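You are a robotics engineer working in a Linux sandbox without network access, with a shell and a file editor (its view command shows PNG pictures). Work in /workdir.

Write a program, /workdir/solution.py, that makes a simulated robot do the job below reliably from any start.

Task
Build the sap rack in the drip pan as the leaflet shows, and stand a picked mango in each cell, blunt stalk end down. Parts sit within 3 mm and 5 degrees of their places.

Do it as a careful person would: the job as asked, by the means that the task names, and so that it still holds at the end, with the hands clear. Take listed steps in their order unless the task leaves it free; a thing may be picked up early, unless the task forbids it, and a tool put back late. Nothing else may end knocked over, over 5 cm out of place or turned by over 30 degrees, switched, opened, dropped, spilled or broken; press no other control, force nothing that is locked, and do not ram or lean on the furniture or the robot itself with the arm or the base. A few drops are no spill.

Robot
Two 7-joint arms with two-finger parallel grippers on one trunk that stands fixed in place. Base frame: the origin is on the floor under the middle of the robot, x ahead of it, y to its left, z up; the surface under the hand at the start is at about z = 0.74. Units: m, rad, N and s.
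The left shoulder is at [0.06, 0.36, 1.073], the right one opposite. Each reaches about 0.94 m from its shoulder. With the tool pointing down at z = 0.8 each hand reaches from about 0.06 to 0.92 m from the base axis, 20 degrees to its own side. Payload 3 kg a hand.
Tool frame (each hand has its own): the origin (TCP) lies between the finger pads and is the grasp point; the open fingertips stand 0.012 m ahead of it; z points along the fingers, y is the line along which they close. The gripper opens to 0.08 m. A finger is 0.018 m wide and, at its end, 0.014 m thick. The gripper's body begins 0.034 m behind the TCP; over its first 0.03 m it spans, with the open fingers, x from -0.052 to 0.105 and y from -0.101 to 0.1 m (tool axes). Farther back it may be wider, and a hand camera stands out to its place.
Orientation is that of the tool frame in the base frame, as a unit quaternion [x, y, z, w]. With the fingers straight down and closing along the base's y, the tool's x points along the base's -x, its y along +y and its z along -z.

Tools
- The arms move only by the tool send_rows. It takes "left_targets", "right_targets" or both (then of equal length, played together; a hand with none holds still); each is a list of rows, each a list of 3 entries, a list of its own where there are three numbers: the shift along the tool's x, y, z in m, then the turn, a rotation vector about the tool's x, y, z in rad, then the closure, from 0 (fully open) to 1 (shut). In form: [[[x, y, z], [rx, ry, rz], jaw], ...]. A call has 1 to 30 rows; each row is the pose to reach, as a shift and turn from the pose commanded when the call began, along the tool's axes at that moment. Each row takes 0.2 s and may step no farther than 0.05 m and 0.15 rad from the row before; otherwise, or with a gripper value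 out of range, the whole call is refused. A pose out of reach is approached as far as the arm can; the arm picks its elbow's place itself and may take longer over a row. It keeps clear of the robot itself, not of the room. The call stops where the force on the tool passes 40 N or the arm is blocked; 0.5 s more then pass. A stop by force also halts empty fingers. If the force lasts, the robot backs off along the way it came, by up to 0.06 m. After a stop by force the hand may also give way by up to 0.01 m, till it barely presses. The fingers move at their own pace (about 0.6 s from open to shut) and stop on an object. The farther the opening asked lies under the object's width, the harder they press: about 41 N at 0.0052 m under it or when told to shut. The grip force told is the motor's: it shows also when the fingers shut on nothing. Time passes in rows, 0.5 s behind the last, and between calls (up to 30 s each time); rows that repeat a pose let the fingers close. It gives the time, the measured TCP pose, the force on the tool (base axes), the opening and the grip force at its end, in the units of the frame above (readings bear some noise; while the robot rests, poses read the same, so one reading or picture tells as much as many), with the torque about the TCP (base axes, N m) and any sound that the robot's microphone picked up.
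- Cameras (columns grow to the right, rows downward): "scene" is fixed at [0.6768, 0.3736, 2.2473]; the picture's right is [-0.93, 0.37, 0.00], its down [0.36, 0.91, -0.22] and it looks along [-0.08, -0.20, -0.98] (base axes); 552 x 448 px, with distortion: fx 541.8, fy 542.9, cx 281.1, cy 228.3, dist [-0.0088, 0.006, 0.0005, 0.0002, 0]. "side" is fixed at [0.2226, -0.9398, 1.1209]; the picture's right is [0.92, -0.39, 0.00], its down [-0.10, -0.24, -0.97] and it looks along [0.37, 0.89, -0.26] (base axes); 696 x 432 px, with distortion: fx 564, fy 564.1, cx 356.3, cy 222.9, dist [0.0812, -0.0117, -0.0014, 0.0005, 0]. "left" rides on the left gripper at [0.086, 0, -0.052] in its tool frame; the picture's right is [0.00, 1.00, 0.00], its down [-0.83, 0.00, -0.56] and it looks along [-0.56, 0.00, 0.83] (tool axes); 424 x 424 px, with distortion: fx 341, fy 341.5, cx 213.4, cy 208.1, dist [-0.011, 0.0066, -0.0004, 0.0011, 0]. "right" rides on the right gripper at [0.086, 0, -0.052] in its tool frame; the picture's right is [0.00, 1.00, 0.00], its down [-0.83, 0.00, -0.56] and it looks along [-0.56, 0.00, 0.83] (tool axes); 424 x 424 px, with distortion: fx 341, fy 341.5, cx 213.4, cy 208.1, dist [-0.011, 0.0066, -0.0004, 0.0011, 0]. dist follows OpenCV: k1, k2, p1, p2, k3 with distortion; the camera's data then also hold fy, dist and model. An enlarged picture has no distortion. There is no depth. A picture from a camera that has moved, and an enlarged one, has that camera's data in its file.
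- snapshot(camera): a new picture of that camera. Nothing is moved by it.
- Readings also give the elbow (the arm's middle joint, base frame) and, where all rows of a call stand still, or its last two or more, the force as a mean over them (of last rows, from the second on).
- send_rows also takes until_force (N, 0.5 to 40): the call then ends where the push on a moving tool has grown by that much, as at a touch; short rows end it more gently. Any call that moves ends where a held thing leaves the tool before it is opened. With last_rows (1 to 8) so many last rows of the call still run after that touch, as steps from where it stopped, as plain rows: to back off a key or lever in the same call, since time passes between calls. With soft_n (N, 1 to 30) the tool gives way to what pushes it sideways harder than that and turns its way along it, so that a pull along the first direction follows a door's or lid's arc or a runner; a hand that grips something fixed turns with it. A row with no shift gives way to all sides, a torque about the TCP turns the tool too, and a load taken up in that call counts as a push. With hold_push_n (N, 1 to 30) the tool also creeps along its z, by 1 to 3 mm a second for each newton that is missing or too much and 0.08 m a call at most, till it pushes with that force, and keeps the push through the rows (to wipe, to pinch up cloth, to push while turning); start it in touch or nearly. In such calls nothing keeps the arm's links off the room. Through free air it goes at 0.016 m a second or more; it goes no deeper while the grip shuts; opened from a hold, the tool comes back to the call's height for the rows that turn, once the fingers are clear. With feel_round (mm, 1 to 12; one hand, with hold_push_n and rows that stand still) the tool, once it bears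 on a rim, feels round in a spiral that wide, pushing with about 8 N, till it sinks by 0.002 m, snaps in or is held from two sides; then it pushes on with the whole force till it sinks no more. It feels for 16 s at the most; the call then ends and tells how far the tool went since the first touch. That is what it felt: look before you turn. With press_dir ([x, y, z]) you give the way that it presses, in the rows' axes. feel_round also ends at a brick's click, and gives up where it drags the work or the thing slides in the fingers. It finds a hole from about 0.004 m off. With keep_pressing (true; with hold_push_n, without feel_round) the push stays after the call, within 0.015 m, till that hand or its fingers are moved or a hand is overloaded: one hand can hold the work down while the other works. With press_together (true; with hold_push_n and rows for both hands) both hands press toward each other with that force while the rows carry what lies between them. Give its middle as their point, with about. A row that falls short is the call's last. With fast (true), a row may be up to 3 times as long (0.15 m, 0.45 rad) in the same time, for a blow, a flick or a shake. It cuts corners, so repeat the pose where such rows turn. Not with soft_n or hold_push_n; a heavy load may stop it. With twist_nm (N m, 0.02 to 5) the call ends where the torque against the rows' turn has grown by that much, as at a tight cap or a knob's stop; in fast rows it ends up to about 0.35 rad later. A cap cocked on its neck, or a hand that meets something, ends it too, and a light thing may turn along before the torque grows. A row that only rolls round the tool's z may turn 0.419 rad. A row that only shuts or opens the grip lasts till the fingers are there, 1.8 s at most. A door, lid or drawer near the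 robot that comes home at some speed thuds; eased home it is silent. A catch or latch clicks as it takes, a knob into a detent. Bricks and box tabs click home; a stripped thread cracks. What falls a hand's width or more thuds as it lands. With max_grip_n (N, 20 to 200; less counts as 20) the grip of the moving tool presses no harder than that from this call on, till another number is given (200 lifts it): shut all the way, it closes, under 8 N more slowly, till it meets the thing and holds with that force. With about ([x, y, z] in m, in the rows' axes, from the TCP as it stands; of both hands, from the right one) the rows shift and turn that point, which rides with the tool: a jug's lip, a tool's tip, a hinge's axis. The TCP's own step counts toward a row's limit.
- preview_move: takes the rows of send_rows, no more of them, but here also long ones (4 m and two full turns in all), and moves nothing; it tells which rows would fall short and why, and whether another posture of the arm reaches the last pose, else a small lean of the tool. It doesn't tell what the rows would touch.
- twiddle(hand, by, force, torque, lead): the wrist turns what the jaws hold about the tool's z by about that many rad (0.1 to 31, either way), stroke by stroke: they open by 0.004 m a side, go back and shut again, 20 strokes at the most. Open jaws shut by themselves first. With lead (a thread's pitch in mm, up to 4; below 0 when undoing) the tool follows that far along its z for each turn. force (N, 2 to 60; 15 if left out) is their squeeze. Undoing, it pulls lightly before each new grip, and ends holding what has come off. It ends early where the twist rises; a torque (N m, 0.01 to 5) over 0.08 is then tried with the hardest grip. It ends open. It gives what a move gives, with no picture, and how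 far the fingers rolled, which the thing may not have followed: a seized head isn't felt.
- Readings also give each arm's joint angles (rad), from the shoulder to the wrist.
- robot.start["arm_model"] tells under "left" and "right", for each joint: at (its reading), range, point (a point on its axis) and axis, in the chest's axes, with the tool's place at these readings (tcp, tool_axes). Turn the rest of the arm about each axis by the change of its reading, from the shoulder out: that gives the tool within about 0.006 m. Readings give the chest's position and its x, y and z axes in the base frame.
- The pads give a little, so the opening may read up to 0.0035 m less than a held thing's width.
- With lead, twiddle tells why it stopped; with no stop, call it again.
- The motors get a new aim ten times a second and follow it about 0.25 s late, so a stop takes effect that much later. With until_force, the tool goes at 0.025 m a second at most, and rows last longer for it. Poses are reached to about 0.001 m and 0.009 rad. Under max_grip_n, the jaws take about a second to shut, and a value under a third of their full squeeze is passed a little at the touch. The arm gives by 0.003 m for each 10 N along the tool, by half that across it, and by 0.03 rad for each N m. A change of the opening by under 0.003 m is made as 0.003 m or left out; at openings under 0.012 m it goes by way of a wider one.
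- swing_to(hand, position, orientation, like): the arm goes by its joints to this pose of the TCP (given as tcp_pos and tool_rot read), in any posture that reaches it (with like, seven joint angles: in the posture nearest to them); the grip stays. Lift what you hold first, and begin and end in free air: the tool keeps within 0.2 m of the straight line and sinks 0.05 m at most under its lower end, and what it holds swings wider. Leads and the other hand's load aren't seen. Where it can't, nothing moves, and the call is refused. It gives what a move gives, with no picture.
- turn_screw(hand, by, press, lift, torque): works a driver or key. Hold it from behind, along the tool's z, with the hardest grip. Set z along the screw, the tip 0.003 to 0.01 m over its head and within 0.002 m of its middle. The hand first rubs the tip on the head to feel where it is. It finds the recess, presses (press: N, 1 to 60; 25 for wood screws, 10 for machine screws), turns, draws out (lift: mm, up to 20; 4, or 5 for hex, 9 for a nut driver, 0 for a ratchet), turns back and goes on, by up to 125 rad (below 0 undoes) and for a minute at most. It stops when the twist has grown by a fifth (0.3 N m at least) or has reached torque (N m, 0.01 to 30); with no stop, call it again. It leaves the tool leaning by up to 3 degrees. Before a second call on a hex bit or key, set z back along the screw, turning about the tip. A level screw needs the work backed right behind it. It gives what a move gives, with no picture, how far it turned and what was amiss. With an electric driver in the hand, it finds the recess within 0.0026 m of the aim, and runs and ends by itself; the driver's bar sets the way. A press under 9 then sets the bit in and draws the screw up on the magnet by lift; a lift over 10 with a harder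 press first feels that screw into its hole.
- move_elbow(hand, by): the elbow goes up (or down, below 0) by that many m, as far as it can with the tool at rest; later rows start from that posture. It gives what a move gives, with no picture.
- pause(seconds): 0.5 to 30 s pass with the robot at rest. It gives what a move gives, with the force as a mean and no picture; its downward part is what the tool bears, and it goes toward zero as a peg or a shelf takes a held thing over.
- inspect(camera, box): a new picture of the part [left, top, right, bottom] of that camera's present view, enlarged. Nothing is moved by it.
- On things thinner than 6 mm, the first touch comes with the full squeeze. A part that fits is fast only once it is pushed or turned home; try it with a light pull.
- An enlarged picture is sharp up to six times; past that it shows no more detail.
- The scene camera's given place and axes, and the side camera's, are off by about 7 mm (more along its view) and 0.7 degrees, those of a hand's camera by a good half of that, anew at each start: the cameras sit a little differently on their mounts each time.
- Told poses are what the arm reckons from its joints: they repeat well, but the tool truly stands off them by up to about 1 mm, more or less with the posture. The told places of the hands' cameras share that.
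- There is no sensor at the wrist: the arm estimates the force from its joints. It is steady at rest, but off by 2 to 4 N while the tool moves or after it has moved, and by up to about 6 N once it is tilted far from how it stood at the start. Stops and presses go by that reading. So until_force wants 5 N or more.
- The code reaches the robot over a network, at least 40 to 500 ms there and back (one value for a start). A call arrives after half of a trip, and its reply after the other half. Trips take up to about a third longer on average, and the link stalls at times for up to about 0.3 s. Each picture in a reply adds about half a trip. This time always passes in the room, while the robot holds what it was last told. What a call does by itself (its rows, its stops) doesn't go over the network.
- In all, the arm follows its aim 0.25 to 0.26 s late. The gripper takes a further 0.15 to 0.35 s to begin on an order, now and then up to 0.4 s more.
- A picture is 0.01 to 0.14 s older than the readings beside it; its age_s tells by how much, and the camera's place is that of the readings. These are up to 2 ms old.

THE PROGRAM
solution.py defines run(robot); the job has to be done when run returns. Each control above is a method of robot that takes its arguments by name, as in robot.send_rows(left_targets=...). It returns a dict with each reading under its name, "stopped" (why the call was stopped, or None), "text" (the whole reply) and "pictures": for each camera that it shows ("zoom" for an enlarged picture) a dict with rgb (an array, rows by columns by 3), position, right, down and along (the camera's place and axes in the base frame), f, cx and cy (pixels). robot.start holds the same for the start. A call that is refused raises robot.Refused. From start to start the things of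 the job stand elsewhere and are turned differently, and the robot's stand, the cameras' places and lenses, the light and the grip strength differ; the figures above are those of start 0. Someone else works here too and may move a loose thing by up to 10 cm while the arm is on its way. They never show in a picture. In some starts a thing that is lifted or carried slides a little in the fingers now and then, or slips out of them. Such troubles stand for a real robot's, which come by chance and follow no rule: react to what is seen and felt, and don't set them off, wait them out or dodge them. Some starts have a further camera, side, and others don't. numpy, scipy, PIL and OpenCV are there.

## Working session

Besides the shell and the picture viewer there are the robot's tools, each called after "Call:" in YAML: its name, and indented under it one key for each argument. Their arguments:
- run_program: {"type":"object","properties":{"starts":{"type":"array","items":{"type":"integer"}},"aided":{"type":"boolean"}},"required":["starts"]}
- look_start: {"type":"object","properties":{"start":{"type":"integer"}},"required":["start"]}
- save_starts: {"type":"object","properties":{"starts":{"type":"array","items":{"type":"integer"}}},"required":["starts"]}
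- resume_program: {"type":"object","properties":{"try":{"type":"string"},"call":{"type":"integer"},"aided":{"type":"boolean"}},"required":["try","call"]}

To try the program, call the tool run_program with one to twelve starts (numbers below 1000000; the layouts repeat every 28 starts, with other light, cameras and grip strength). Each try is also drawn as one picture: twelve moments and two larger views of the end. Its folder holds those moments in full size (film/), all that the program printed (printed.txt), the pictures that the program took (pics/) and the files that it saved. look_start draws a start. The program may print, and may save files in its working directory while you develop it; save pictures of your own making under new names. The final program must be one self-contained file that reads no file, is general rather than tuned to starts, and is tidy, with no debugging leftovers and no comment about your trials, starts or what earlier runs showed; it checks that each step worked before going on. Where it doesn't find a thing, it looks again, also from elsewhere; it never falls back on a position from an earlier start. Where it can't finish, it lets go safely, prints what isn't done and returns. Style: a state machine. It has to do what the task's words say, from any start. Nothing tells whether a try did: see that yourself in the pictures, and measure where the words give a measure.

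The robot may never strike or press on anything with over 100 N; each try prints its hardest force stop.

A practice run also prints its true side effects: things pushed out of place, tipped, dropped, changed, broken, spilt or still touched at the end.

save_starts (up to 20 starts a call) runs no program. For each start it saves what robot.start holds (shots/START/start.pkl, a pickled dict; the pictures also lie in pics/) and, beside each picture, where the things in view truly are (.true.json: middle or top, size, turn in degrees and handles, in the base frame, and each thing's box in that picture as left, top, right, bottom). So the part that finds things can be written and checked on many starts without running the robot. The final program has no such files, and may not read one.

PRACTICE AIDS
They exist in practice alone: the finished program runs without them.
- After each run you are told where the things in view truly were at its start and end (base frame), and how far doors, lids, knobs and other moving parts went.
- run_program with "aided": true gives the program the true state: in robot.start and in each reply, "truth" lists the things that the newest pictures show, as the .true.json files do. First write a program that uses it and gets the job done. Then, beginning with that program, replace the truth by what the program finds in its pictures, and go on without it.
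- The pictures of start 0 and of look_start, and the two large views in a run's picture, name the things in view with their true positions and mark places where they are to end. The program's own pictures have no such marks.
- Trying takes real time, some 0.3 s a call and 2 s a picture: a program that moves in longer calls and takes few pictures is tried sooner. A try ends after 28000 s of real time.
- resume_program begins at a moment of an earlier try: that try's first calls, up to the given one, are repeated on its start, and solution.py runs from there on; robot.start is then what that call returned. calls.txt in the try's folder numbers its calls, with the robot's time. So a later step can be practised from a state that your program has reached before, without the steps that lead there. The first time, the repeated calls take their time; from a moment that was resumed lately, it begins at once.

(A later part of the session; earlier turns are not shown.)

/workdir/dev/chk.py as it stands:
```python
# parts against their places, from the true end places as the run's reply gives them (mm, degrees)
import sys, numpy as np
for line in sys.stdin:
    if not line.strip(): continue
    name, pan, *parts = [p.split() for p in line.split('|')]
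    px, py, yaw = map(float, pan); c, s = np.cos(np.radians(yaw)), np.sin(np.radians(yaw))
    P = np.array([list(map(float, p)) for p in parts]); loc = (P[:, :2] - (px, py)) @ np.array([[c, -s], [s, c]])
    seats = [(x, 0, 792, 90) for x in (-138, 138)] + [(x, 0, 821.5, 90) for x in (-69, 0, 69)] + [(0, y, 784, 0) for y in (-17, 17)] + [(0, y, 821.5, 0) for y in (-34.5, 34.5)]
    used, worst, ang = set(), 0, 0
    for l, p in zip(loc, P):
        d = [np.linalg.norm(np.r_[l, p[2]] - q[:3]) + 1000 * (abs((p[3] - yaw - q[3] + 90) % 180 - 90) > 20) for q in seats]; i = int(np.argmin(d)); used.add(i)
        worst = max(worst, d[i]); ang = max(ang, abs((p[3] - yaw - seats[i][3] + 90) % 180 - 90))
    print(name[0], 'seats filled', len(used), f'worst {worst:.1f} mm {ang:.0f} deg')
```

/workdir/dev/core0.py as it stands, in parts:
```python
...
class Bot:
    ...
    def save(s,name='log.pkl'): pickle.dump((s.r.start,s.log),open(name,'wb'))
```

View /tmp/m058.png

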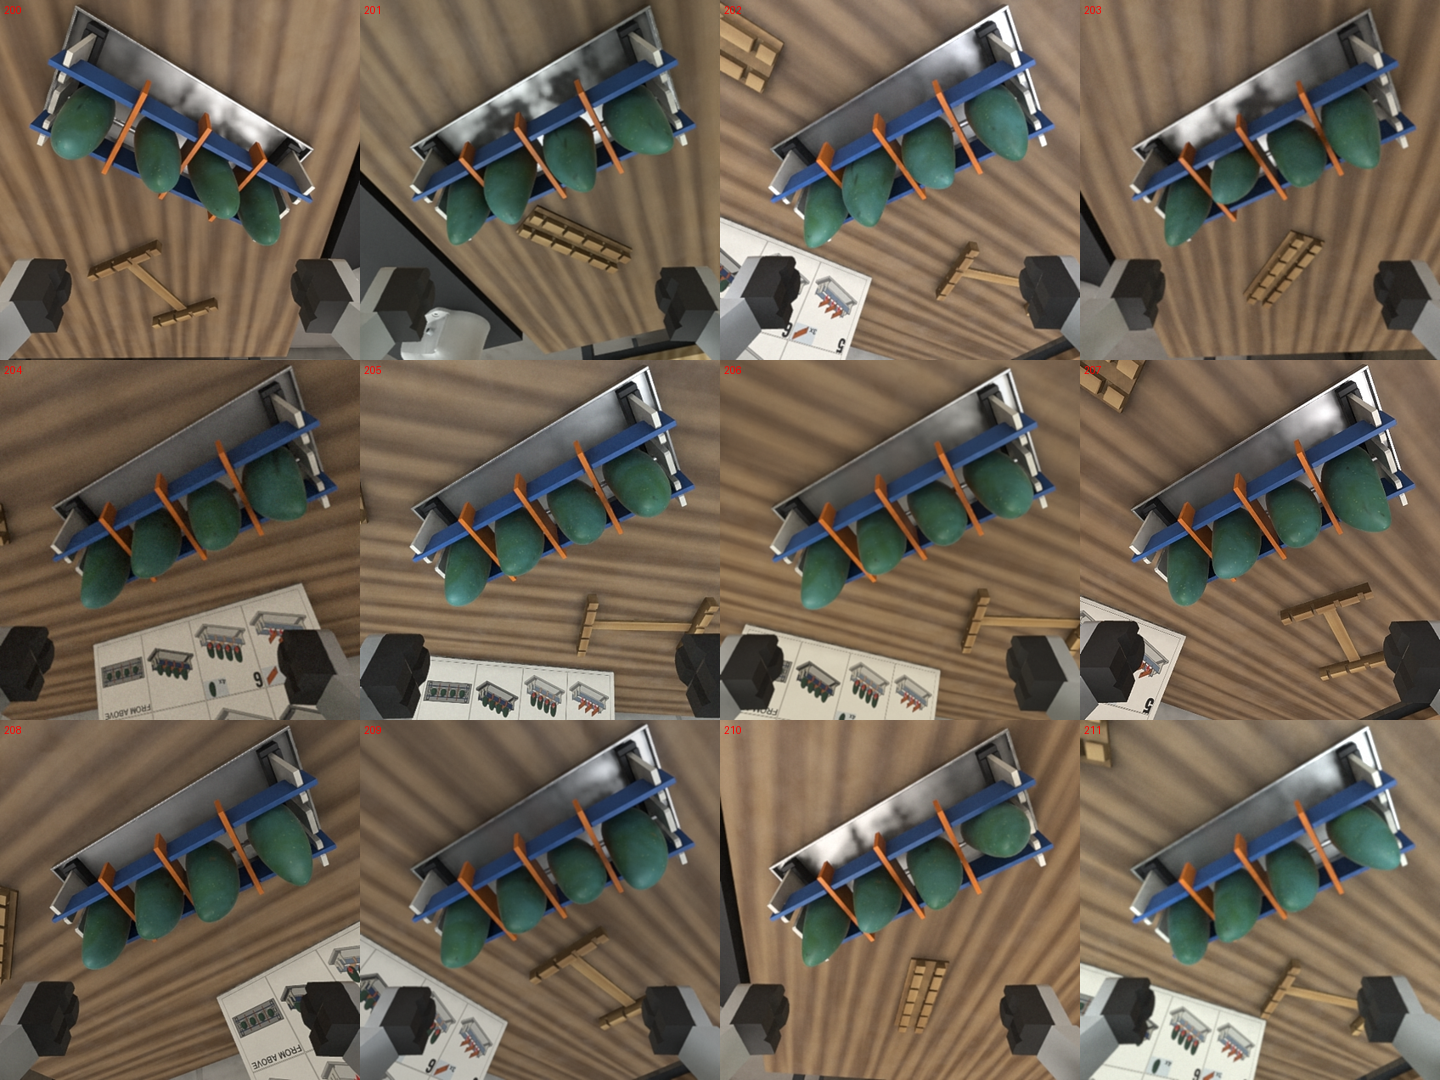

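View /workdir/runs/058_start206/film.png

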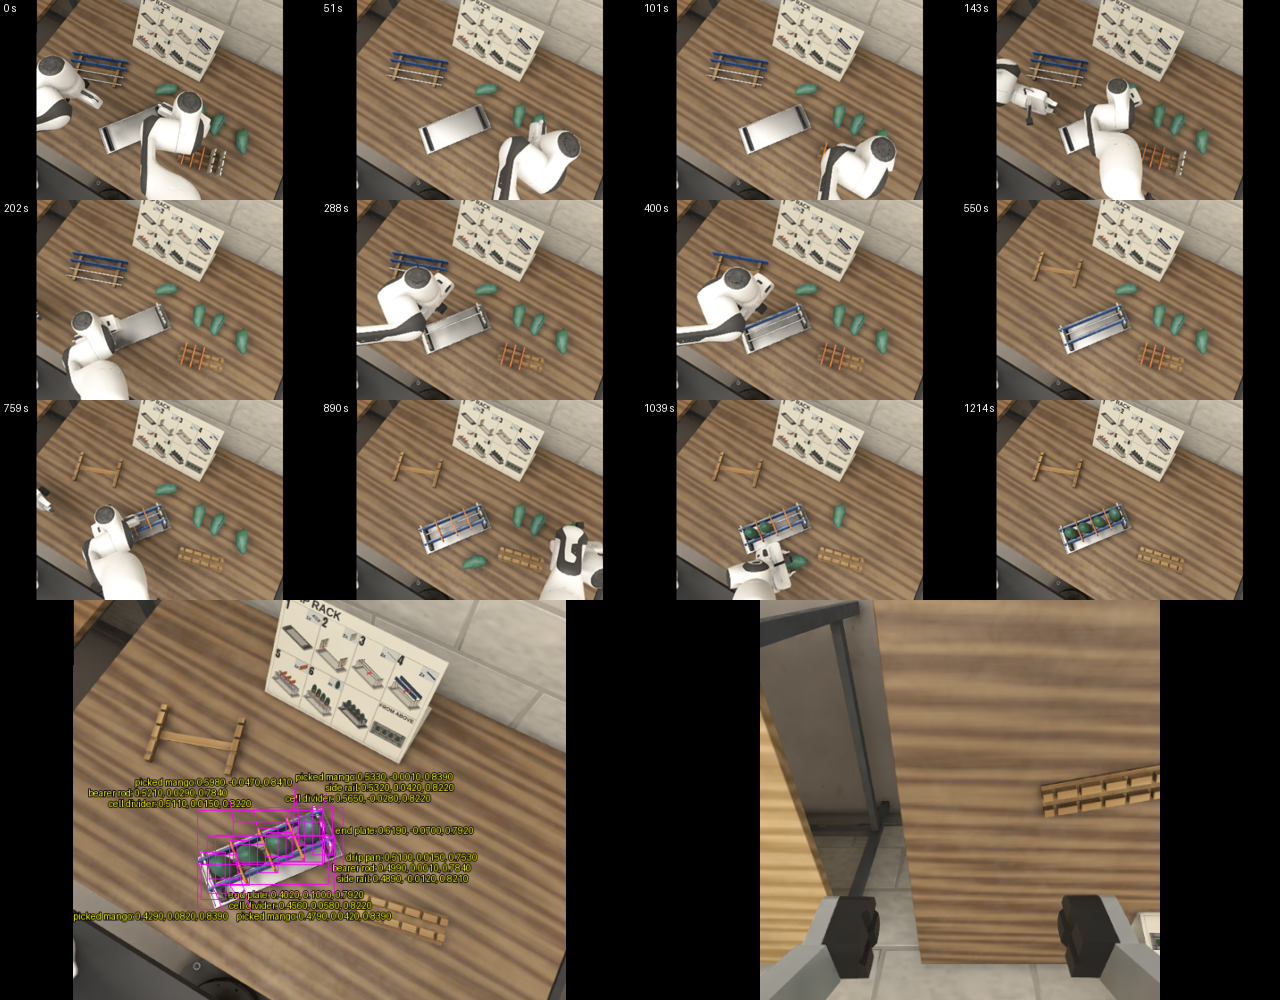

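Call:
run_program:
  starts: [212,213,214,215,216,217,218,219,220,221,222,223]

```text
start 212: the program ran to its end; ended at 818 s after 578 calls; force stops 0; side effects: none; picture: runs/059_start212/film.png
truly, at the start (base frame, m): drip pan middle [0.545, 0.026, 0.753], turned -81.0 degrees; end plate middle [0.558, -0.349, 0.795], turned -7.0 degrees; end plate middle [0.553, -0.391, 0.795], turned -7.0 degrees; cell divider middle [0.574, -0.224, 0.766], turned -7.0 degrees; cell divider middle [0.569, -0.266, 0.766], turned -7.0 degrees; cell divider middle [0.563, -0.307, 0.766], turned -7.0 degrees; bearer rod middle [0.641, 0.365, 0.761], turned -96.0 degrees; side rail middle [0.725, 0.356, 0.766], turned -96.0 degrees; bearer rod middle [0.682, 0.36, 0.761], turned -96.0 degrees; side rail middle [0.766, 0.351, 0.766], turned -96.0 degrees; picked mango middle [0.731, -0.149, 0.763], turned -15.0 degrees; picked mango middle [0.724, -0.274, 0.763], turned -8.0 degrees; picked mango middle [0.806, -0.386, 0.763], turned -31.0 degrees; picked mango middle [0.727, -0.003, 0.763], turned -92.0 degrees; plate stand middle [0.563, -0.307, 0.75], turned -97.0 degrees; rail rest middle [0.704, 0.358, 0.751], turned -96.0 degrees
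truly, at the end (base frame, m): drip pan middle [0.545, 0.026, 0.753], turned -81.0 degrees; end plate middle [0.567, -0.11, 0.792], turned 9.0 degrees; end plate middle [0.523, 0.163, 0.792], turned 9.0 degrees; cell divider middle [0.534, 0.094, 0.821], turned 9.0 degrees; cell divider middle [0.545, 0.026, 0.821], turned 9.0 degrees; cell divider middle [0.556, -0.041, 0.821], turned 9.0 degrees; bearer rod middle [0.562, 0.029, 0.784], turned -81.0 degrees; side rail middle [0.579, 0.032, 0.821], turned -81.0 degrees; bearer rod middle [0.528, 0.024, 0.784], turned -81.0 degrees; side rail middle [0.511, 0.021, 0.821], turned -81.0 degrees; picked mango middle [0.567, -0.079, 0.841], turned -105.0 degrees; picked mango middle [0.541, 0.065, 0.839], turned -71.0 degrees; picked mango middle [0.554, -0.005, 0.839], turned -90.0 degrees; picked mango middle [0.529, 0.13, 0.84], turned -1.0 degrees
The rack is built and the mangoes stand in it.

start 213: the program ran to its end; ended at 1076 s after 580 calls; force stops 0; side effects: none; picture: runs/059_start213/film.png
truly, at the start (base frame, m): drip pan middle [0.539, 0.119, 0.753], turned -167.0 degrees; end plate middle [0.485, -0.179, 0.795], turned 20.0 degrees; end plate middle [0.499, -0.219, 0.795], turned 20.0 degrees; cell divider middle [0.442, -0.061, 0.766], turned 20.0 degrees; cell divider middle [0.456, -0.1, 0.766], turned 20.0 degrees; cell divider middle [0.471, -0.14, 0.766], turned 20.0 degrees; bearer rod middle [0.61, 0.48, 0.761], turned -110.0 degrees; side rail middle [0.689, 0.451, 0.766], turned -110.0 degrees; bearer rod middle [0.649, 0.466, 0.761], turned -110.0 degrees; side rail middle [0.728, 0.436, 0.766], turned -110.0 degrees; picked mango middle [0.643,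 -0.125, 0.763], turned 2.0 degrees; picked mango middle [0.818, -0.127, 0.763], turned 0.0 degrees; picked mango middle [0.7, -0.276, 0.763], turned 31.0 degrees; picked mango middle [0.774, -0.005, 0.763], turned -92.0 degrees; plate stand middle [0.471, -0.14, 0.75], turned -70.0 degrees; rail rest middle [0.669, 0.458, 0.751], turned -110.0 degrees
truly, at the end (base frame, m): drip pan middle [0.539, 0.119, 0.753], turned -167.0 degrees; end plate middle [0.674, 0.149, 0.792], turned 102.0 degrees; end plate middle [0.404, 0.09, 0.792], turned 103.0 degrees; cell divider middle [0.539, 0.119, 0.822], turned 103.0 degrees; cell divider middle [0.607, 0.134, 0.822], turned 103.0 degrees; cell divider middle [0.472, 0.104, 0.822], turned 103.0 degrees; bearer rod middle [0.543, 0.102, 0.784], turned 12.0 degrees; side rail middle [0.547, 0.085, 0.821], turned -168.0 degrees; bearer rod middle [0.536, 0.137, 0.784], turned 12.0 degrees; side rail middle [0.532, 0.153, 0.822], turned 12.0 degrees; picked mango middle [0.504, 0.12, 0.838], turned -82.0 degrees; picked mango middle [0.437, 0.092, 0.84], turned 60.0 degrees; picked mango middle [0.58, 0.126, 0.839], turned -163.0 degrees; picked mango middle [0.641, 0.132, 0.838], turned 111.0 degrees
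The rack is built and the mangoes stand in it.

start 214: the program ran to its end; ended at 820 s after 567 calls; force stops 0; side effects: none; picture: runs/059_start214/film.png
truly, at the start (base frame, m): drip pan middle [0.552, 0.065, 0.753], turned -47.0 degrees; end plate middle [0.461, -0.318, 0.795], turned -17.0 degrees; end plate middle [0.449, -0.358, 0.795], turned -17.0 degrees; cell divider middle [0.498, -0.197, 0.766], turned -17.0 degrees; cell divider middle [0.485, -0.238, 0.766], turned -17.0 degrees; cell divider middle [0.473, -0.278, 0.766], turned -17.0 degrees; bearer rod middle [0.501, 0.406, 0.761], turned -76.0 degrees; side rail middle [0.583, 0.426, 0.766], turned -76.0 degrees; bearer rod middle [0.542, 0.416, 0.761], turned -76.0 degrees; side rail middle [0.624, 0.436, 0.766], turned -76.0 degrees; picked mango middle [0.705, -0.177, 0.763], turned 3.0 degrees; picked mango middle [0.661, -0.27, 0.763], turned -14.0 degrees; picked mango middle [0.828, -0.341, 0.763], turned 31.0 degrees; picked mango middle [0.764, 0.119, 0.763], turned -83.0 degrees; plate stand middle [0.473, -0.278, 0.75], turned -107.0 degrees; rail rest middle [0.562, 0.421, 0.751], turned -76.0 degrees
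truly, at the end (base frame, m): drip pan middle [0.552, 0.065, 0.753], turned -47.0 degrees; end plate middle [0.457, 0.165, 0.792], turned 43.0 degrees; end plate middle [0.646, -0.036, 0.792], turned 43.0 degrees; cell divider middle [0.551, 0.064, 0.821], turned 43.0 degrees; cell divider middle [0.599, 0.015, 0.821], turned 44.0 degrees; cell divider middle [0.504, 0.115, 0.822], turned 43.0 degrees; bearer rod middle [0.565, 0.076, 0.784], turned -47.0 degrees; side rail middle [0.526, 0.041, 0.821], turned -47.0 degrees; bearer rod middle [0.54, 0.051, 0.784], turned -47.0 degrees; side rail middle [0.576, 0.088, 0.821], turned -46.0 degrees; picked mango middle [0.576, 0.041, 0.839], turned 3.0 degrees; picked mango middle [0.524, 0.095, 0.839], turned -30.0 degrees; picked mango middle [0.625, -0.008, 0.841], turned 33.0 degrees; picked mango middle [0.482, 0.141, 0.84], turned 21.0 degrees
The rack is built and the mangoes stand in it.

start 215: the program ran to its end; ended at 1075 s after 632 calls; force stops 0; side effects: none; picture: runs/059_start215/film.png
truly, at the start (base frame, m): drip pan middle [0.609, 0.08, 0.753], turned -100.0 degrees; end plate middle [0.639, -0.294, 0.795], turned -2.0 degrees; end plate middle [0.637, -0.336, 0.795], turned -2.0 degrees; cell divider middle [0.644, -0.168, 0.766], turned -2.0 degrees; cell divider middle [0.642, -0.21, 0.766], turned -2.0 degrees; cell divider middle [0.64, -0.252, 0.766], turned -2.0 degrees; bearer rod middle [0.694, 0.425, 0.761], turned -99.0 degrees; side rail middle [0.777, 0.412, 0.766], turned -99.0 degrees; bearer rod middle [0.735, 0.419, 0.761], turned -99.0 degrees; side rail middle [0.819, 0.406, 0.766], turned -99.0 degrees; picked mango middle [0.788, -0.101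, 0.763], turned -20.0 degrees; picked mango middle [0.814, -0.193, 0.763], turned 0.0 degrees; picked mango middle [0.933, -0.298, 0.763], turned 34.0 degrees; picked mango middle [0.758, 0.144, 0.763], turned -89.0 degrees; plate stand middle [0.64, -0.252, 0.75], turned -92.0 degrees; rail rest middle [0.757, 0.415, 0.751], turned -99.0 degrees
truly, at the end (base frame, m): drip pan middle [0.609, 0.08, 0.753], turned -100.0 degrees; end plate middle [0.586, -0.056, 0.792], turned -9.0 degrees; end plate middle [0.633, 0.216, 0.792], turned 170.0 degrees; cell divider middle [0.621, 0.148, 0.822], turned 171.0 degrees; cell divider middle [0.609, 0.08, 0.822], turned 170.0 degrees; cell divider middle [0.598, 0.012, 0.822], turned 170.0 degrees; bearer rod middle [0.627, 0.078, 0.784], turned -100.0 degrees; side rail middle [0.644, 0.075, 0.822], turned -100.0 degrees; bearer rod middle [0.592, 0.083, 0.784], turned -100.0 degrees; side rail middle [0.575, 0.086, 0.821], turned -100.0 degrees; picked mango middle [0.597, -0.023, 0.841], turned 164.0 degrees; picked mango middle [0.607, 0.047, 0.84], turned -81.0 degrees; picked mango middle [0.622, 0.113, 0.84], turned 170.0 degrees; picked mango middle [0.624, 0.182, 0.84], turned 143.0 degrees
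The rack is built and the mangoes stand in it.

start 216: the program ran to its end; ended at 1037 s after 580 calls; force stops 0; side effects: none; picture: runs/059_start216/film.png
truly, at the start (base frame, m): drip pan middle [0.495, 0.075, 0.753], turned 166.0 degrees; end plate middle [0.532, -0.234, 0.795], turned 5.0 degrees; end plate middle [0.536, -0.276, 0.795], turned 5.0 degrees; cell divider middle [0.521, -0.108, 0.766], turned 5.0 degrees; cell divider middle [0.525, -0.15, 0.766], turned 5.0 degrees; cell divider middle [0.529, -0.192, 0.766], turned 5.0 degrees; bearer rod middle [0.595, 0.393, 0.761], turned -87.0 degrees; side rail middle [0.68, 0.397, 0.766], turned -87.0 degrees; bearer rod middle [0.637, 0.395, 0.761], turned -87.0 degrees; side rail middle [0.722, 0.399, 0.766], turned -87.0 degrees; picked mango middle [0.667, -0.165, 0.763], turned -11.0 degrees; picked mango middle [0.689, -0.264, 0.763], turned -5.0 degrees; picked mango middle [0.578, -0.365, 0.763], turned 4.0 degrees; picked mango middle [0.717, 0.119, 0.763], turned -89.0 degrees; plate stand middle [0.529, -0.192, 0.75], turned -85.0 degrees; rail rest middle [0.659, 0.396, 0.751], turned -87.0 degrees
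truly, at the end (base frame, m): drip pan middle [0.495, 0.075, 0.753], turned 166.0 degrees; end plate middle [0.362, 0.109, 0.792], turned 76.0 degrees; end plate middle [0.629, 0.041, 0.792], turned 76.0 degrees; cell divider middle [0.496, 0.075, 0.821], turned 76.0 degrees; cell divider middle [0.562, 0.058, 0.821], turned 76.0 degrees; cell divider middle [0.429, 0.092, 0.821], turned 76.0 degrees; bearer rod middle [0.491, 0.058, 0.784], turned -14.0 degrees; side rail middle [0.504, 0.109, 0.821], turned -14.0 degrees; bearer rod middle [0.501, 0.092, 0.784], turned -14.0 degrees; side rail middle [0.487, 0.041, 0.821], turned -14.0 degrees; picked mango middle [0.53, 0.068, 0.84], turned 46.0 degrees; picked mango middle [0.597, 0.054, 0.841], turned -62.0 degrees; picked mango middle [0.389, 0.103, 0.839], turned 4.0 degrees; picked mango middle [0.463, 0.085, 0.84], turned 39.0 degrees
The rack is built and the mangoes stand in it.

start 217: the program ran to its end; ended at 847 s after 602 calls; force stops 0; side effects: none; picture: runs/059_start217/film.png
truly, at the start (base frame, m): drip pan middle [0.544, 0.008, 0.753], turned -110.0 degrees; end plate middle [0.473, -0.371, 0.795], turned -13.0 degrees; end plate middle [0.463, -0.412, 0.795], turned -13.0 degrees; cell divider middle [0.502, -0.249, 0.766], turned -13.0 degrees; cell divider middle [0.492, -0.289, 0.766], turned -13.0 degrees; cell divider middle [0.482, -0.33, 0.766], turned -13.0 degrees; bearer rod middle [0.624, 0.372, 0.761], turned -109.0 degrees; side rail middle [0.704, 0.345, 0.766], turned -109.0 degrees; bearer rod middle [0.663, 0.359, 0.761], turned -109.0 degrees; side rail middle [0.743, 0.331, 0.766], turned -109.0 degrees; picked mango middle [0.688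, -0.239, 0.763], turned -8.0 degrees; picked mango middle [0.711, -0.332, 0.763], turned 2.0 degrees; picked mango middle [0.63, -0.451, 0.763], turned -9.0 degrees; picked mango middle [0.731, -0.106, 0.763], turned -92.0 degrees; plate stand middle [0.482, -0.33, 0.75], turned -103.0 degrees; rail rest middle [0.684, 0.352, 0.751], turned -109.0 degrees
truly, at the end (base frame, m): drip pan middle [0.544, 0.008, 0.753], turned -110.0 degrees; end plate middle [0.591, 0.138, 0.792], turned 160.0 degrees; end plate middle [0.498, -0.122, 0.792], turned 160.0 degrees; cell divider middle [0.521, -0.057, 0.822], turned -20.0 degrees; cell divider middle [0.545, 0.008, 0.822], turned 160.0 degrees; cell divider middle [0.568, 0.073, 0.822], turned 160.0 degrees; bearer rod middle [0.561, 0.001, 0.784], turned -110.0 degrees; side rail middle [0.577, -0.004, 0.822], turned -110.0 degrees; bearer rod middle [0.528, 0.013, 0.784], turned -110.0 degrees; side rail middle [0.512, 0.02, 0.821], turned -110.0 degrees; picked mango middle [0.535, -0.024, 0.838], turned -138.0 degrees; picked mango middle [0.514, -0.093, 0.841], turned 146.0 degrees; picked mango middle [0.559, 0.042, 0.839], turned -90.0 degrees; picked mango middle [0.579, 0.105, 0.841], turned 160.0 degrees
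The rack is built and the mangoes stand in it.

start 218: the program ran to its end; ended at 1327 s after 814 calls; force stops 3, the hardest at 40 N; side effects: none; picture: runs/059_start218/film.png
truly, at the start (base frame, m): drip pan middle [0.437, 0.149, 0.753], turned 179.0 degrees; end plate middle [0.523, -0.188, 0.795], turned 8.0 degrees; end plate middle [0.529, -0.23, 0.795], turned 8.0 degrees; cell divider middle [0.506, -0.063, 0.766], turned 8.0 degrees; cell divider middle [0.512, -0.105, 0.766], turned 8.0 degrees; cell divider middle [0.517, -0.147, 0.766], turned 8.0 degrees; bearer rod middle [0.406, 0.446, 0.761], turned -88.0 degrees; side rail middle [0.49, 0.448, 0.766], turned -88.0 degrees; bearer rod middle [0.448, 0.447, 0.761], turned -88.0 degrees; side rail middle [0.532, 0.449, 0.766], turned -88.0 degrees; picked mango middle [0.715, -0.125, 0.763], turned -2.0 degrees; picked mango middle [0.673, -0.22, 0.763], turned 3.0 degrees; picked mango middle [0.572, -0.353, 0.763], turned 22.0 degrees; picked mango middle [0.718, 0.03, 0.763], turned -83.0 degrees; rail rest middle [0.469, 0.447, 0.751], turned -88.0 degrees; plate stand middle [0.517, -0.147, 0.75], turned -82.0 degrees
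truly, at the end (base frame, m): drip pan middle [0.437, 0.149, 0.753], turned 179.0 degrees; end plate middle [0.299, 0.151, 0.792], turned -91.0 degrees; end plate middle [0.575, 0.148, 0.792], turned 90.0 degrees; cell divider middle [0.507, 0.149, 0.821], turned 90.0 degrees; cell divider middle [0.437, 0.15, 0.821], turned 89.0 degrees; cell divider middle [0.368, 0.15, 0.822], turned 90.0 degrees; bearer rod middle [0.438, 0.167, 0.784], turned -1.0 degrees; side rail middle [0.437, 0.115, 0.821], turned 179.0 degrees; bearer rod middle [0.437, 0.132, 0.784], turned -1.0 degrees; side rail middle [0.437, 0.184, 0.821], turned -1.0 degrees; picked mango middle [0.541, 0.151, 0.84], turned 19.0 degrees; picked mango middle [0.474, 0.151, 0.839], turned 63.0 degrees; picked mango middle [0.396, 0.152, 0.839], turned 8.0 degrees; picked mango middle [0.338, 0.153, 0.838], turned -104.0 degrees
grasp: a thing has slipped out of the fingers
grasp: the fingers missed the side rail
The rack is built and the mangoes stand in it.

start 219: the program ran to its end; ended at 819 s after 587 calls; force stops 0; side effects: none; picture: runs/059_start219/film.png
truly, at the start (base frame, m): drip pan middle [0.524, -0.066, 0.753], turned 18.0 degrees; end plate middle [0.618, -0.376, 0.795], turned 35.0 degrees; end plate middle [0.643, -0.411, 0.795], turned 35.0 degrees; cell divider middle [0.546, -0.273, 0.766], turned 35.0 degrees; cell divider middle [0.57, -0.308, 0.766], turned 35.0 degrees; cell divider middle [0.594, -0.342, 0.766], turned 35.0 degrees; bearer rod middle [0.59, 0.308, 0.761], turned -79.0 degrees; side rail middle [0.673, 0.324, 0.766], turned -79.0 degrees; bearer rod middle [0.632, 0.316, 0.761], turned -79.0 degrees; side rail middle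 [0.715, 0.332, 0.766], turned -79.0 degrees; picked mango middle [0.797, -0.265, 0.763], turned 12.0 degrees; picked mango middle [0.779, -0.369, 0.763], turned -18.0 degrees; picked mango middle [0.778, -0.499, 0.763], turned 18.0 degrees; picked mango middle [0.767, -0.126, 0.763], turned -78.0 degrees; rail rest middle [0.653, 0.32, 0.751], turned -79.0 degrees; plate stand middle [0.594, -0.342, 0.75], turned -55.0 degrees
truly, at the end (base frame, m): drip pan middle [0.524, -0.066, 0.753], turned 18.0 degrees; end plate middle [0.393, -0.111, 0.792], turned 109.0 degrees; end plate middle [0.654, -0.023, 0.792], turned 108.0 degrees; cell divider middle [0.589, -0.046, 0.821], turned 108.0 degrees; cell divider middle [0.523, -0.067, 0.821], turned 108.0 degrees; cell divider middle [0.458, -0.089, 0.821], turned 108.0 degrees; bearer rod middle [0.528, -0.084, 0.784], turned -161.0 degrees; side rail middle [0.534, -0.1, 0.821], turned -162.0 degrees; bearer rod middle [0.518, -0.05, 0.784], turned -161.0 degrees; side rail middle [0.512, -0.034, 0.821], turned -162.0 degrees; picked mango middle [0.493, -0.077, 0.838], turned -143.0 degrees; picked mango middle [0.56, -0.057, 0.838], turned 171.0 degrees; picked mango middle [0.426, -0.102, 0.838], turned 138.0 degrees; picked mango middle [0.626, -0.033, 0.838], turned -173.0 degrees
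The rack is built and the mangoes stand in it.

start 220: the program ran to its end; ended at 965 s after 627 calls; force stops 0; side effects: none; picture: runs/059_start220/film.png
truly, at the start (base frame, m): drip pan middle [0.591, 0.156, 0.753], turned -99.0 degrees; end plate middle [0.485, -0.221, 0.795], turned -29.0 degrees; end plate middle [0.465, -0.257, 0.795], turned -29.0 degrees; cell divider middle [0.547, -0.111, 0.766], turned -29.0 degrees; cell divider middle [0.527, -0.148, 0.766], turned -29.0 degrees; cell divider middle [0.506, -0.184, 0.766], turned -29.0 degrees; bearer rod middle [0.603, 0.53, 0.761], turned -93.0 degrees; side rail middle [0.687, 0.526, 0.766], turned -93.0 degrees; bearer rod middle [0.645, 0.528, 0.761], turned -93.0 degrees; side rail middle [0.729, 0.524, 0.766], turned -93.0 degrees; picked mango middle [0.764, -0.029, 0.763], turned 8.0 degrees; picked mango middle [0.755, -0.133, 0.763], turned 3.0 degrees; picked mango middle [0.691, -0.293, 0.763], turned 3.0 degrees; picked mango middle [0.745, 0.167, 0.763], turned -100.0 degrees; plate stand middle [0.506, -0.184, 0.75], turned -119.0 degrees; rail rest middle [0.666, 0.527, 0.751], turned -93.0 degrees
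truly, at the end (base frame, m): drip pan middle [0.591, 0.156, 0.753], turned -99.0 degrees; end plate middle [0.612, 0.292, 0.792], turned -9.0 degrees; end plate middle [0.568, 0.02, 0.792], turned 171.0 degrees; cell divider middle [0.601, 0.224, 0.822], turned -9.0 degrees; cell divider middle [0.59, 0.156, 0.822], turned -9.0 degrees; cell divider middle [0.579, 0.088, 0.822], turned -9.0 degrees; bearer rod middle [0.607, 0.154, 0.784], turned -99.0 degrees; side rail middle [0.624, 0.151, 0.822], turned -99.0 degrees; bearer rod middle [0.573, 0.159, 0.784], turned -99.0 degrees; side rail middle [0.556, 0.162, 0.821], turned -99.0 degrees; picked mango middle [0.578, 0.051, 0.841], turned 163.0 degrees; picked mango middle [0.602, 0.259, 0.841], turned 8.0 degrees; picked mango middle [0.596, 0.197, 0.839], turned -69.0 degrees; picked mango middle [0.585, 0.125, 0.838], turned -89.0 degrees
The rack is built and the mangoes stand in it.

start 221: the program ran to its end; ended at 1044 s after 597 calls; force stops 0; side effects: none; picture: runs/059_start221/film.png
truly, at the start (base frame, m): drip pan middle [0.453, 0.008, 0.753], turned -32.0 degrees; end plate middle [0.503, -0.307, 0.795], turned -17.0 degrees; end plate middle [0.491, -0.347, 0.795], turned -17.0 degrees; cell divider middle [0.539, -0.186, 0.766], turned -17.0 degrees; cell divider middle [0.527, -0.226, 0.766], turned -17.0 degrees; cell divider middle [0.515, -0.266, 0.766], turned -17.0 degrees; bearer rod middle [0.58, 0.434, 0.761], turned -99.0 degrees; side rail middle [0.663, 0.421, 0.766], turned -99.0 degrees; bearer rod middle [0.621, 0.428, 0.761], turned -99.0 degrees; side rail middle [0.705, 0.415, 0.766], turned -99.0 degrees; picked mango middle [0.724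, -0.162, 0.763], turned 12.0 degrees; picked mango middle [0.676, -0.266, 0.763], turned -6.0 degrees; picked mango middle [0.767, -0.366, 0.763], turned 4.0 degrees; picked mango middle [0.7, 0.094, 0.763], turned -66.0 degrees; plate stand middle [0.515, -0.266, 0.75], turned -107.0 degrees; rail rest middle [0.643, 0.425, 0.751], turned -99.0 degrees
truly, at the end (base frame, m): drip pan middle [0.453, 0.008, 0.753], turned -32.0 degrees; end plate middle [0.57, -0.065, 0.792], turned 58.0 degrees; end plate middle [0.335, 0.081, 0.792], turned 58.0 degrees; cell divider middle [0.393, 0.045, 0.822], turned 58.0 degrees; cell divider middle [0.511, -0.028, 0.822], turned 58.0 degrees; cell divider middle [0.452, 0.008, 0.822], turned 58.0 degrees; bearer rod middle [0.444, -0.007, 0.784], turned -32.0 degrees; side rail middle [0.471, 0.037, 0.822], turned -32.0 degrees; bearer rod middle [0.462, 0.023, 0.784], turned -32.0 degrees; side rail middle [0.434, -0.021, 0.821], turned -32.0 degrees; picked mango middle [0.544, -0.044, 0.841], turned -134.0 degrees; picked mango middle [0.427, 0.032, 0.84], turned -147.0 degrees; picked mango middle [0.477, -0.005, 0.839], turned -23.0 degrees; picked mango middle [0.366, 0.065, 0.84], turned 30.0 degrees
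The rack is built and the mangoes stand in it.

start 222: the program ran to its end; ended at 871 s after 609 calls; force stops 0; side effects: none; picture: runs/059_start222/film.png
truly, at the start (base frame, m): drip pan middle [0.583, 0.016, 0.753], turned 17.0 degrees; end plate middle [0.527, -0.329, 0.795], turned -1.0 degrees; end plate middle [0.526, -0.371, 0.795], turned -1.0 degrees; cell divider middle [0.529, -0.203, 0.766], turned -1.0 degrees; cell divider middle [0.529, -0.245, 0.766], turned -1.0 degrees; cell divider middle [0.528, -0.287, 0.766], turned -1.0 degrees; bearer rod middle [0.524, 0.344, 0.761], turned -109.0 degrees; side rail middle [0.604, 0.317, 0.766], turned -109.0 degrees; bearer rod middle [0.564, 0.331, 0.761], turned -109.0 degrees; side rail middle [0.644, 0.303, 0.766], turned -109.0 degrees; picked mango middle [0.859, -0.266, 0.763], turned 35.0 degrees; picked mango middle [0.689, -0.269, 0.763], turned -16.0 degrees; picked mango middle [0.814, -0.455, 0.763], turned -23.0 degrees; picked mango middle [0.855, 0.036, 0.763], turned -107.0 degrees; rail rest middle [0.584, 0.324, 0.751], turned -109.0 degrees; plate stand middle [0.528, -0.287, 0.75], turned -91.0 degrees
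truly, at the end (base frame, m): drip pan middle [0.583, 0.016, 0.753], turned 17.0 degrees; end plate middle [0.714, 0.057, 0.792], turned 107.0 degrees; end plate middle [0.451, -0.024, 0.792], turned 107.0 degrees; cell divider middle [0.649, 0.037, 0.822], turned 107.0 degrees; cell divider middle [0.583, 0.017, 0.822], turned 107.0 degrees; cell divider middle [0.517, -0.004, 0.822], turned 107.0 degrees; bearer rod middle [0.588, 0.0, 0.784], turned -163.0 degrees; side rail middle [0.593, -0.016, 0.821], turned -163.0 degrees; bearer rod middle [0.577, 0.033, 0.784], turned -163.0 degrees; side rail middle [0.573, 0.05, 0.822], turned -163.0 degrees; picked mango middle [0.556, 0.008, 0.838], turned -156.0 degrees; picked mango middle [0.622, 0.028, 0.838], turned -155.0 degrees; picked mango middle [0.486, -0.004, 0.837], turned -97.0 degrees; picked mango middle [0.677, 0.048, 0.839], turned 38.0 degrees
The rack is built and the mangoes stand in it.

start 223: the program ran to its end; ended at 907 s after 573 calls; force stops 0; side effects: none; picture: runs/059_start223/film.png
truly, at the start (base frame, m): drip pan middle [0.433, 0.12, 0.753], turned -161.0 degrees; end plate middle [0.414, -0.194, 0.795], turned 12.0 degrees; end plate middle [0.422, -0.235, 0.795], turned 12.0 degrees; cell divider middle [0.388, -0.071, 0.766], turned 12.0 degrees; cell divider middle [0.396, -0.112, 0.766], turned 12.0 degrees; cell divider middle [0.405, -0.153, 0.766], turned 12.0 degrees; bearer rod middle [0.623, 0.395, 0.761], turned -76.0 degrees; side rail middle [0.705, 0.415, 0.766], turned -76.0 degrees; bearer rod middle [0.663, 0.405, 0.761], turned -76.0 degrees; side rail middle [0.746, 0.425, 0.766], turned -76.0 degrees; picked mango middle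 [0.668, -0.094, 0.763], turned -14.0 degrees; picked mango middle [0.719, -0.212, 0.763], turned -6.0 degrees; picked mango middle [0.567, -0.325, 0.763], turned 24.0 degrees; picked mango middle [0.724, 0.068, 0.763], turned -60.0 degrees; plate stand middle [0.405, -0.153, 0.75], turned -78.0 degrees; rail rest middle [0.684, 0.41, 0.751], turned -76.0 degrees
truly, at the end (base frame, m): drip pan middle [0.433, 0.12, 0.753], turned -161.0 degrees; end plate middle [0.303, 0.075, 0.792], turned 109.0 degrees; end plate middle [0.564, 0.165, 0.792], turned 109.0 degrees; cell divider middle [0.433, 0.12, 0.821], turned 109.0 degrees; cell divider middle [0.368, 0.098, 0.822], turned 109.0 degrees; cell divider middle [0.498, 0.142, 0.821], turned 109.0 degrees; bearer rod middle [0.429, 0.137, 0.784], turned 19.0 degrees; side rail middle [0.445, 0.087, 0.821], turned -161.0 degrees; bearer rod middle [0.44, 0.103, 0.784], turned -161.0 degrees; side rail middle [0.422, 0.153, 0.821], turned 19.0 degrees; picked mango middle [0.34, 0.087, 0.838], turned 177.0 degrees; picked mango middle [0.467, 0.134, 0.839], turned 69.0 degrees; picked mango middle [0.394, 0.108, 0.839], turned 32.0 degrees; picked mango middle [0.531, 0.159, 0.841], turned -87.0 degrees
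The rack is built and the mangoes stand in it.
```

```bash
cd /workdir
python3 dev/lean.py $(cd runs; ls -d 059_start21[2-7]) > /tmp/l1.txt 2>&1 & python3 dev/lean.py $(cd runs; ls -d 059_start21[89] 059_start22*) > /tmp/l2.txt 2>&1; wait; cut -c1-220 /tmp/l1.txt /tmp/l2.txt
python3 dev/chk.py <<'EOF'
212|545 26 -81|567 -110 792 9|523 163 792 9|534 94 821 9|545 26 821 9|556 -41 821 9|562 29 784 -81|579 32 821 -81|528 24 784 -81|511 21 821 -81
213|539 119 -167|674 149 792 102|404 90 792 103|539 119 822 103|607 134 822 103|472 104 822 103|543 102 784 12|547 85 821 -168|536 137 784 12|532 153 822 12
214|552 65 -47|457 165 792 43|646 -36 792 43|551 64 821 43|599 15 821 44|504 115 822 43|565 76 784 -47|526 41 821 -47|540 51 784 -47|576 88 821 -46
215|609 80 -100|586 -56 792 -9|633 216 792 170|621 148 822 171|609 80 822 170|598 12 822 170|627 78 784 -100|644 75 822 -100|592 83 784 -100|575 86 821 -100
216|495 75 166|362 109 792 76|629 41 792 76|496 75 821 76|562 58 821 76|429 92 821 76|491 58 784 -14|504 109 821 -14|501 92 784 -14|487 41 821 -14
217|544 8 -110|591 138 792 160|498 -122 792 160|521 -57 822 -20|545 8 822 160|568 73 822 160|561 1 784 -110|577 -4 822 -110|528 13 784 -110|512 20 821 -110
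218|437 149 179|299 151 792 -91|575 148 792 90|507 149 821 90|437 150 821 89|368 150 822 90|438 167 784 -1|437 115 821 179|437 132 784 -1|437 184 821 -1
219|524 -66 18|393 -111 792 109|654 -23 792 108|589 -46 821 108|523 -67 821 108|458 -89 821 108|528 -84 784 -161|534 -100 821 -162|518 -50 784 -161|512 -34 821 -162
220|591 156 -99|612 292 792 -9|568 20 792 171|601 224 822 -9|590 156 822 -9|579 88 822 -9|607 154 784 -99|624 151 822 -99|573 159 784 -99|556 162 821 -99
221|453 8 -32|570 -65 792 58|335 81 792 58|393 45 822 58|511 -28 822 58|452 8 822 58|444 -7 784 -32|471 37 822 -32|462 23 784 -32|434 -21 821 -32
222|583 16 17|714 57 792 107|451 -24 792 107|649 37 822 107|583 17 822 107|517 -4 822 107|588 0 784 -163|593 -16 821 -163|577 33 784 -163|573 50 822 -163
223|433 120 -161|303 75 792 109|564 165 792 109|433 120 821 109|368 98 822 109|498 142 821 109|429 137 784 19|445 87 821 -161|440 103 784 -161|422 153 821 19
EOF
grep -n -i "stop\|force\|left the" runs/059_start218/calls.txt | head; awk 'NF>4' runs/059_start218/calls.txt | head -20; ls runs/059_start218/film
```

```text
059_start212 pan 0.62 2deg(0.82) 4deg(0.81) 6deg(0.65) 3deg(0.73)
059_start213 pan 0.65 2deg(0.64) 12deg(0.57) 9deg(0.79) 11deg(0.87)
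059_start214 pan 0.64 1deg(0.93) 3deg(0.82) 10deg(0.63) 1deg(0.71)
059_start215 pan 0.61 4deg(0.86) 3deg(0.77) 6deg(0.74) 1deg(0.75)
059_start216 pan 0.64 5deg(0.82) 3deg(0.81) 3deg(0.58) 9deg(0.67)
059_start217 pan 0.61 5deg(0.87) 2deg(0.84) 3deg(0.70) 5deg(0.74)
059_start218 pan 0.61 4deg(0.78) 9deg(0.74) 1deg(0.65) 1deg(0.79)
059_start219 pan 0.65 2deg(0.73) 3deg(0.66) 5deg(0.80) 6deg(0.93)
059_start220 pan 0.61 5deg(0.84) 4deg(0.83) 9deg(0.71) 5deg(0.69)
059_start221 pan 0.65 4deg(0.93) 5deg(0.76) 8deg(0.69) 1deg(0.74)
059_start222 pan 0.61 12deg(0.85) 8deg(0.78) 7deg(0.67) 1deg(0.68)
059_start223 pan 0.61 4deg(0.83) 9deg(0.78) 1deg(0.59) 4deg(0.73)
212 seats filled 9 worst 1.3 mm 0 deg
213 seats filled 9 worst 2.1 mm 1 deg
214 seats filled 9 worst 2.4 mm 1 deg
215 seats filled 9 worst 1.6 mm 1 deg
216 seats filled 9 worst 2.0 mm 0 deg
217 seats filled 9 worst 1.6 mm 0 deg
218 seats filled 9 worst 1.6 mm 1 deg
219 seats filled 9 worst 2.4 mm 1 deg
220 seats filled 9 worst 1.4 mm 0 deg
221 seats filled 9 worst 1.6 mm 0 deg
222 seats filled 9 worst 1.3 mm 0 deg
223 seats filled 9 worst 1.8 mm 0 deg
00_0s.png
01_50s.png
02_98s.png
03_138s.png
04_196s.png
05_274s.png
06_444s.png
07_614s.png
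08_833s.png
09_974s.png
10_1140s.png
11_1327s.png
```

View /workdir/runs/059_start218/film.png

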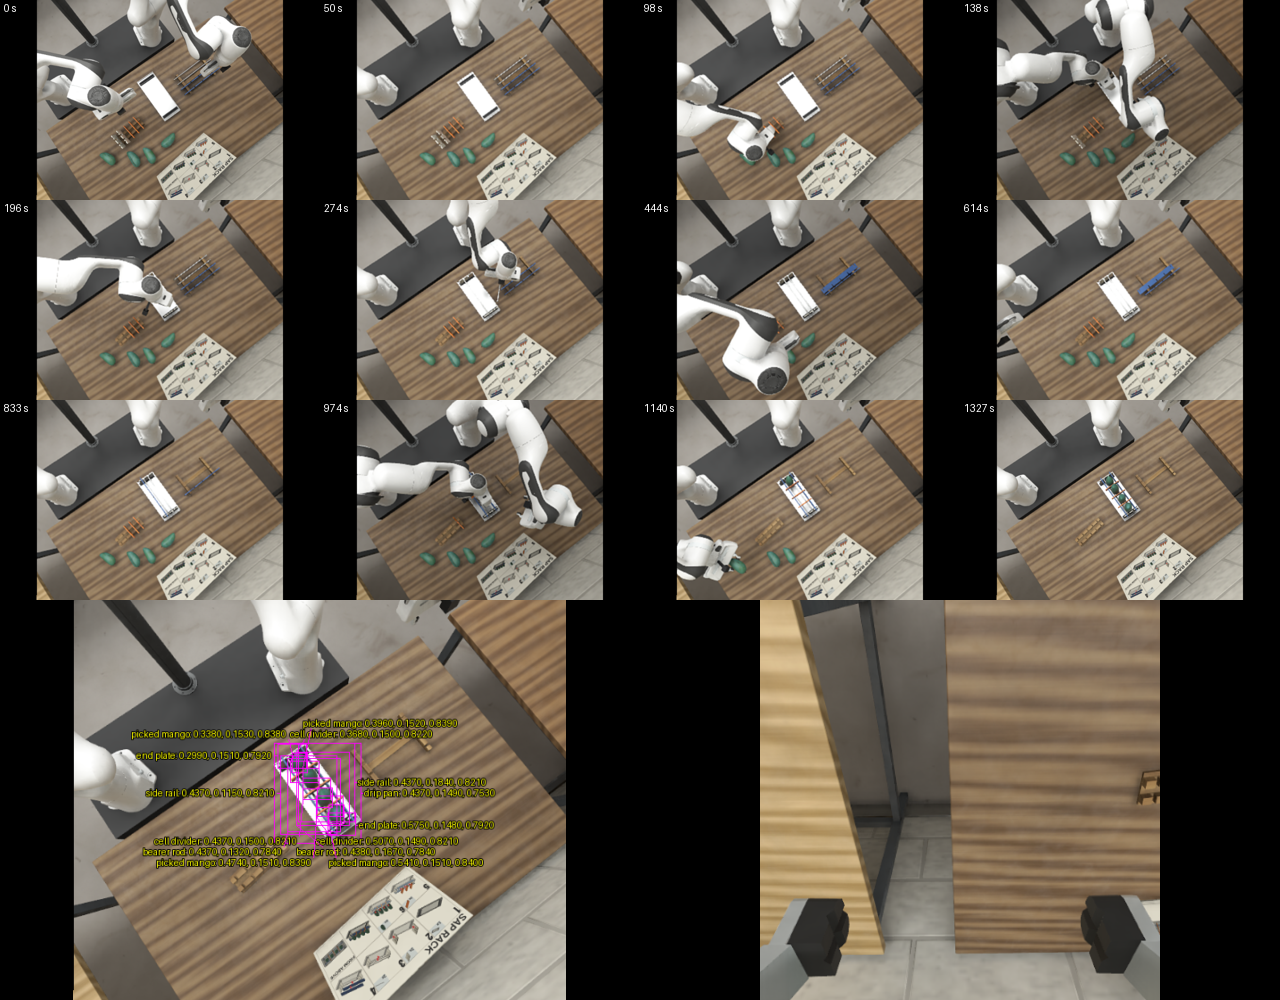

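```bash
cd /workdir; awk '$2>370 && $2<800 {printf "%s:%s:%s ", $1, int($2), substr($4,1,3)} END {print ""}' runs/059_start218/calls.txt | fold -w 200; ls runs/059_start218/pics | grep png | tr '\n' ' ' | cut -c1-600
```

```text
247:371:sen 248:373:swi 249:373:ins 250:375:swi 251:377:swi 252:378:ins 253:396:sen 254:398:swi 255:401:swi 256:404:swi 257:405:sen 258:405:ins 259:406:sen 260:406:ins 261:407:sen 262:408:sen 263:410:
sen 264:411:sen 265:412:sen 266:413:sen 267:414:sen 268:415:sen 269:421:sen 270:423:sen 271:425:swi 272:426:ins 273:428:swi 274:428:ins 275:430:swi 276:430:ins 277:433:swi 278:433:ins 279:436:swi 280:
437:sen 281:439:swi 282:439:ins 283:441:swi 284:441:ins 285:444:swi 286:444:ins 287:447:swi 288:447:ins 289:452:swi 290:453:sen 291:456:swi 292:456:ins 293:459:swi 294:459:ins 295:465:sen 296:467:swi 
297:467:ins 298:470:swi 299:470:ins 300:489:sen 301:492:swi 302:494:swi 303:495:sen 304:495:ins 305:497:sen 306:497:ins 307:498:sen 308:501:sen 309:503:sen 310:505:sen 311:507:sen 312:509:swi 313:511:
swi 314:513:swi 315:514:ins 316:517:swi 317:517:ins 318:518:swi 319:518:ins 320:521:swi 321:521:ins 322:524:swi 323:525:sen 324:527:swi 325:527:ins 326:529:swi 327:529:ins 328:532:swi 329:532:ins 330:
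535:swi 331:535:ins 332:539:swi 333:540:sen 334:543:swi 335:543:ins 336:546:swi 337:546:ins 338:552:sen 339:554:swi 340:554:ins 341:558:swi 342:558:ins 343:577:sen 344:580:swi 345:582:swi 346:583:sen 
347:583:ins 348:585:sen 349:585:ins 350:586:sen 351:589:sen 352:590:sen 353:592:sen 354:594:sen 355:596:swi 356:598:swi 357:600:swi 358:600:ins 359:604:swi 360:604:ins 361:605:swi 362:605:ins 363:608:
swi 364:608:ins 365:610:swi 366:611:sen 367:613:swi 368:613:ins 369:616:swi 370:616:ins 371:617:swi 372:617:ins 373:620:swi 374:620:ins 375:624:swi 376:625:sen 377:628:swi 378:628:ins 379:631:swi 380:
632:ins 381:637:sen 382:639:swi 383:639:ins 384:642:swi 385:643:ins 386:661:sen 387:663:swi 388:666:swi 389:667:sen 390:667:ins 391:669:sen 392:669:ins 393:670:sen 394:673:sen 395:675:sen 396:677:sen 
397:677:sen 398:679:sen 399:681:swi 400:684:swi 401:686:swi 402:686:ins 403:688:swi 404:688:ins 405:690:swi 406:690:ins 407:692:swi 408:693:ins 409:696:swi 410:697:sen 411:699:swi 412:699:ins 413:701:
swi 414:701:ins 415:703:swi 416:703:ins 417:705:swi 418:705:ins 419:710:swi 420:711:sen 421:714:swi 422:714:ins 423:717:swi 424:717:ins 425:724:sen 426:725:swi 427:725:ins 428:729:swi 429:729:ins 430:
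743:sen 431:745:swi 432:747:swi 433:747:sen 434:748:ins 435:749:sen 436:749:ins 437:750:sen 438:751:sen 439:752:sen 440:754:sen 441:755:sen 442:756:sen 443:757:sen 444:758:sen 445:760:sen 446:762:sen 
447:763:sen 448:767:swi 449:769:swi 450:772:swi 451:773:sen 452:773:ins 453:775:sen 454:775:ins 455:776:sen 456:777:sen 457:778:sen 458:780:sen 459:781:sen 460:783:sen 461:788:sen 462:792:swi 463:794:
swi 464:795:sen 465:796:sen 466:799:swi 
000_left.png 000_right.png 000_scene.png 000_side.png 005_zoom.png 007_zoom.png 009_zoom.png 012_zoom.png 017_zoom.png 019_zoom.png 021_zoom.png 024_zoom.png 027_zoom.png 029_zoom.png 031_zoom.png 035_zoom.png 037_zoom.png 040_zoom.png 044_zoom.png 047_zoom.png 056_zoom.png 058_zoom.png 082_zoom.png 083_zoom.png 085_zoom.png 086_zoom.png 099_zoom.png 100_zoom.png 105_zoom.png 109_zoom.png 112_zoom.png 127_zoom.png 128_zoom.png 130_zoom.png 131_zoom.png 144_zoom.png 145_zoom.png 149_zoom.png 155_zoom.png 157_zoom.png 177_zoom.png 178_zoom.png 180_zoom.png 181_zoom.png 190_zoom.png 191_zoom.png 
```

```bash
cd /workdir; python3 - <<'EOF'
from PIL import Image, ImageDraw
import glob,os
d='runs/059_start218/pics/'
ims=[]
for n in (258,304,306,347,349,390,392,434):
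    f=d+f'{n:03d}_zoom.png'
    im=Image.open(f).convert('RGB').resize((330,330)); ImageDraw.Draw(im).text((4,4),str(n),fill=(255,0,0)); ims.append(im)
M=Image.new('RGB',(330*4,330*2))
for i,im in enumerate(ims): M.paste(im,(330*(i%4),330*(i//4)))
M.save('/tmp/m218.png')
EOF
```

```text
Traceback (most recent call last):
  File "<stdin>", line 7, in <module>
FileNotFoundError: [Errno 2] No such file or directory: 'runs/059_start218/pics/258_zoom.png'
```

View /tmp/m218.png

```text
The path /tmp/m218.png does not exist. Please provide a valid path.
```

```bash
cd /workdir; ls runs/059_start218/pics | grep zoom.png | sed 's/_zoom.png//' | awk '$1>240 && $1<480' | tr '\n' ' '; sed -n 256,260p runs/059_start218/calls.txt; head -3 runs/059_start218/calls.txt; wc -l runs/059_start218/calls.txt
```

```text
242 259 261 263 266 270 272 274 279 281 284 287 294 296 309 311 313 315 319 321 324 326 330 332 335 338 344 346 355 357 359 361 366 368 370 372 376 378 382 384 390 392 401 403 405 407 412 414 416 418 422 424 427 429 435 437 447 449 451 453 458 460 462 464 468 470 473 475 256 404.2 s swing_to
257 405.0 s send_rows
258 405.0 s inspect
259 406.5 s send_rows
260 406.6 s inspect
1 2.8 s swing_to
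2 4.2 s send_rows
3 5.9 s swing_to
814 runs/059_start218/calls.txt
```

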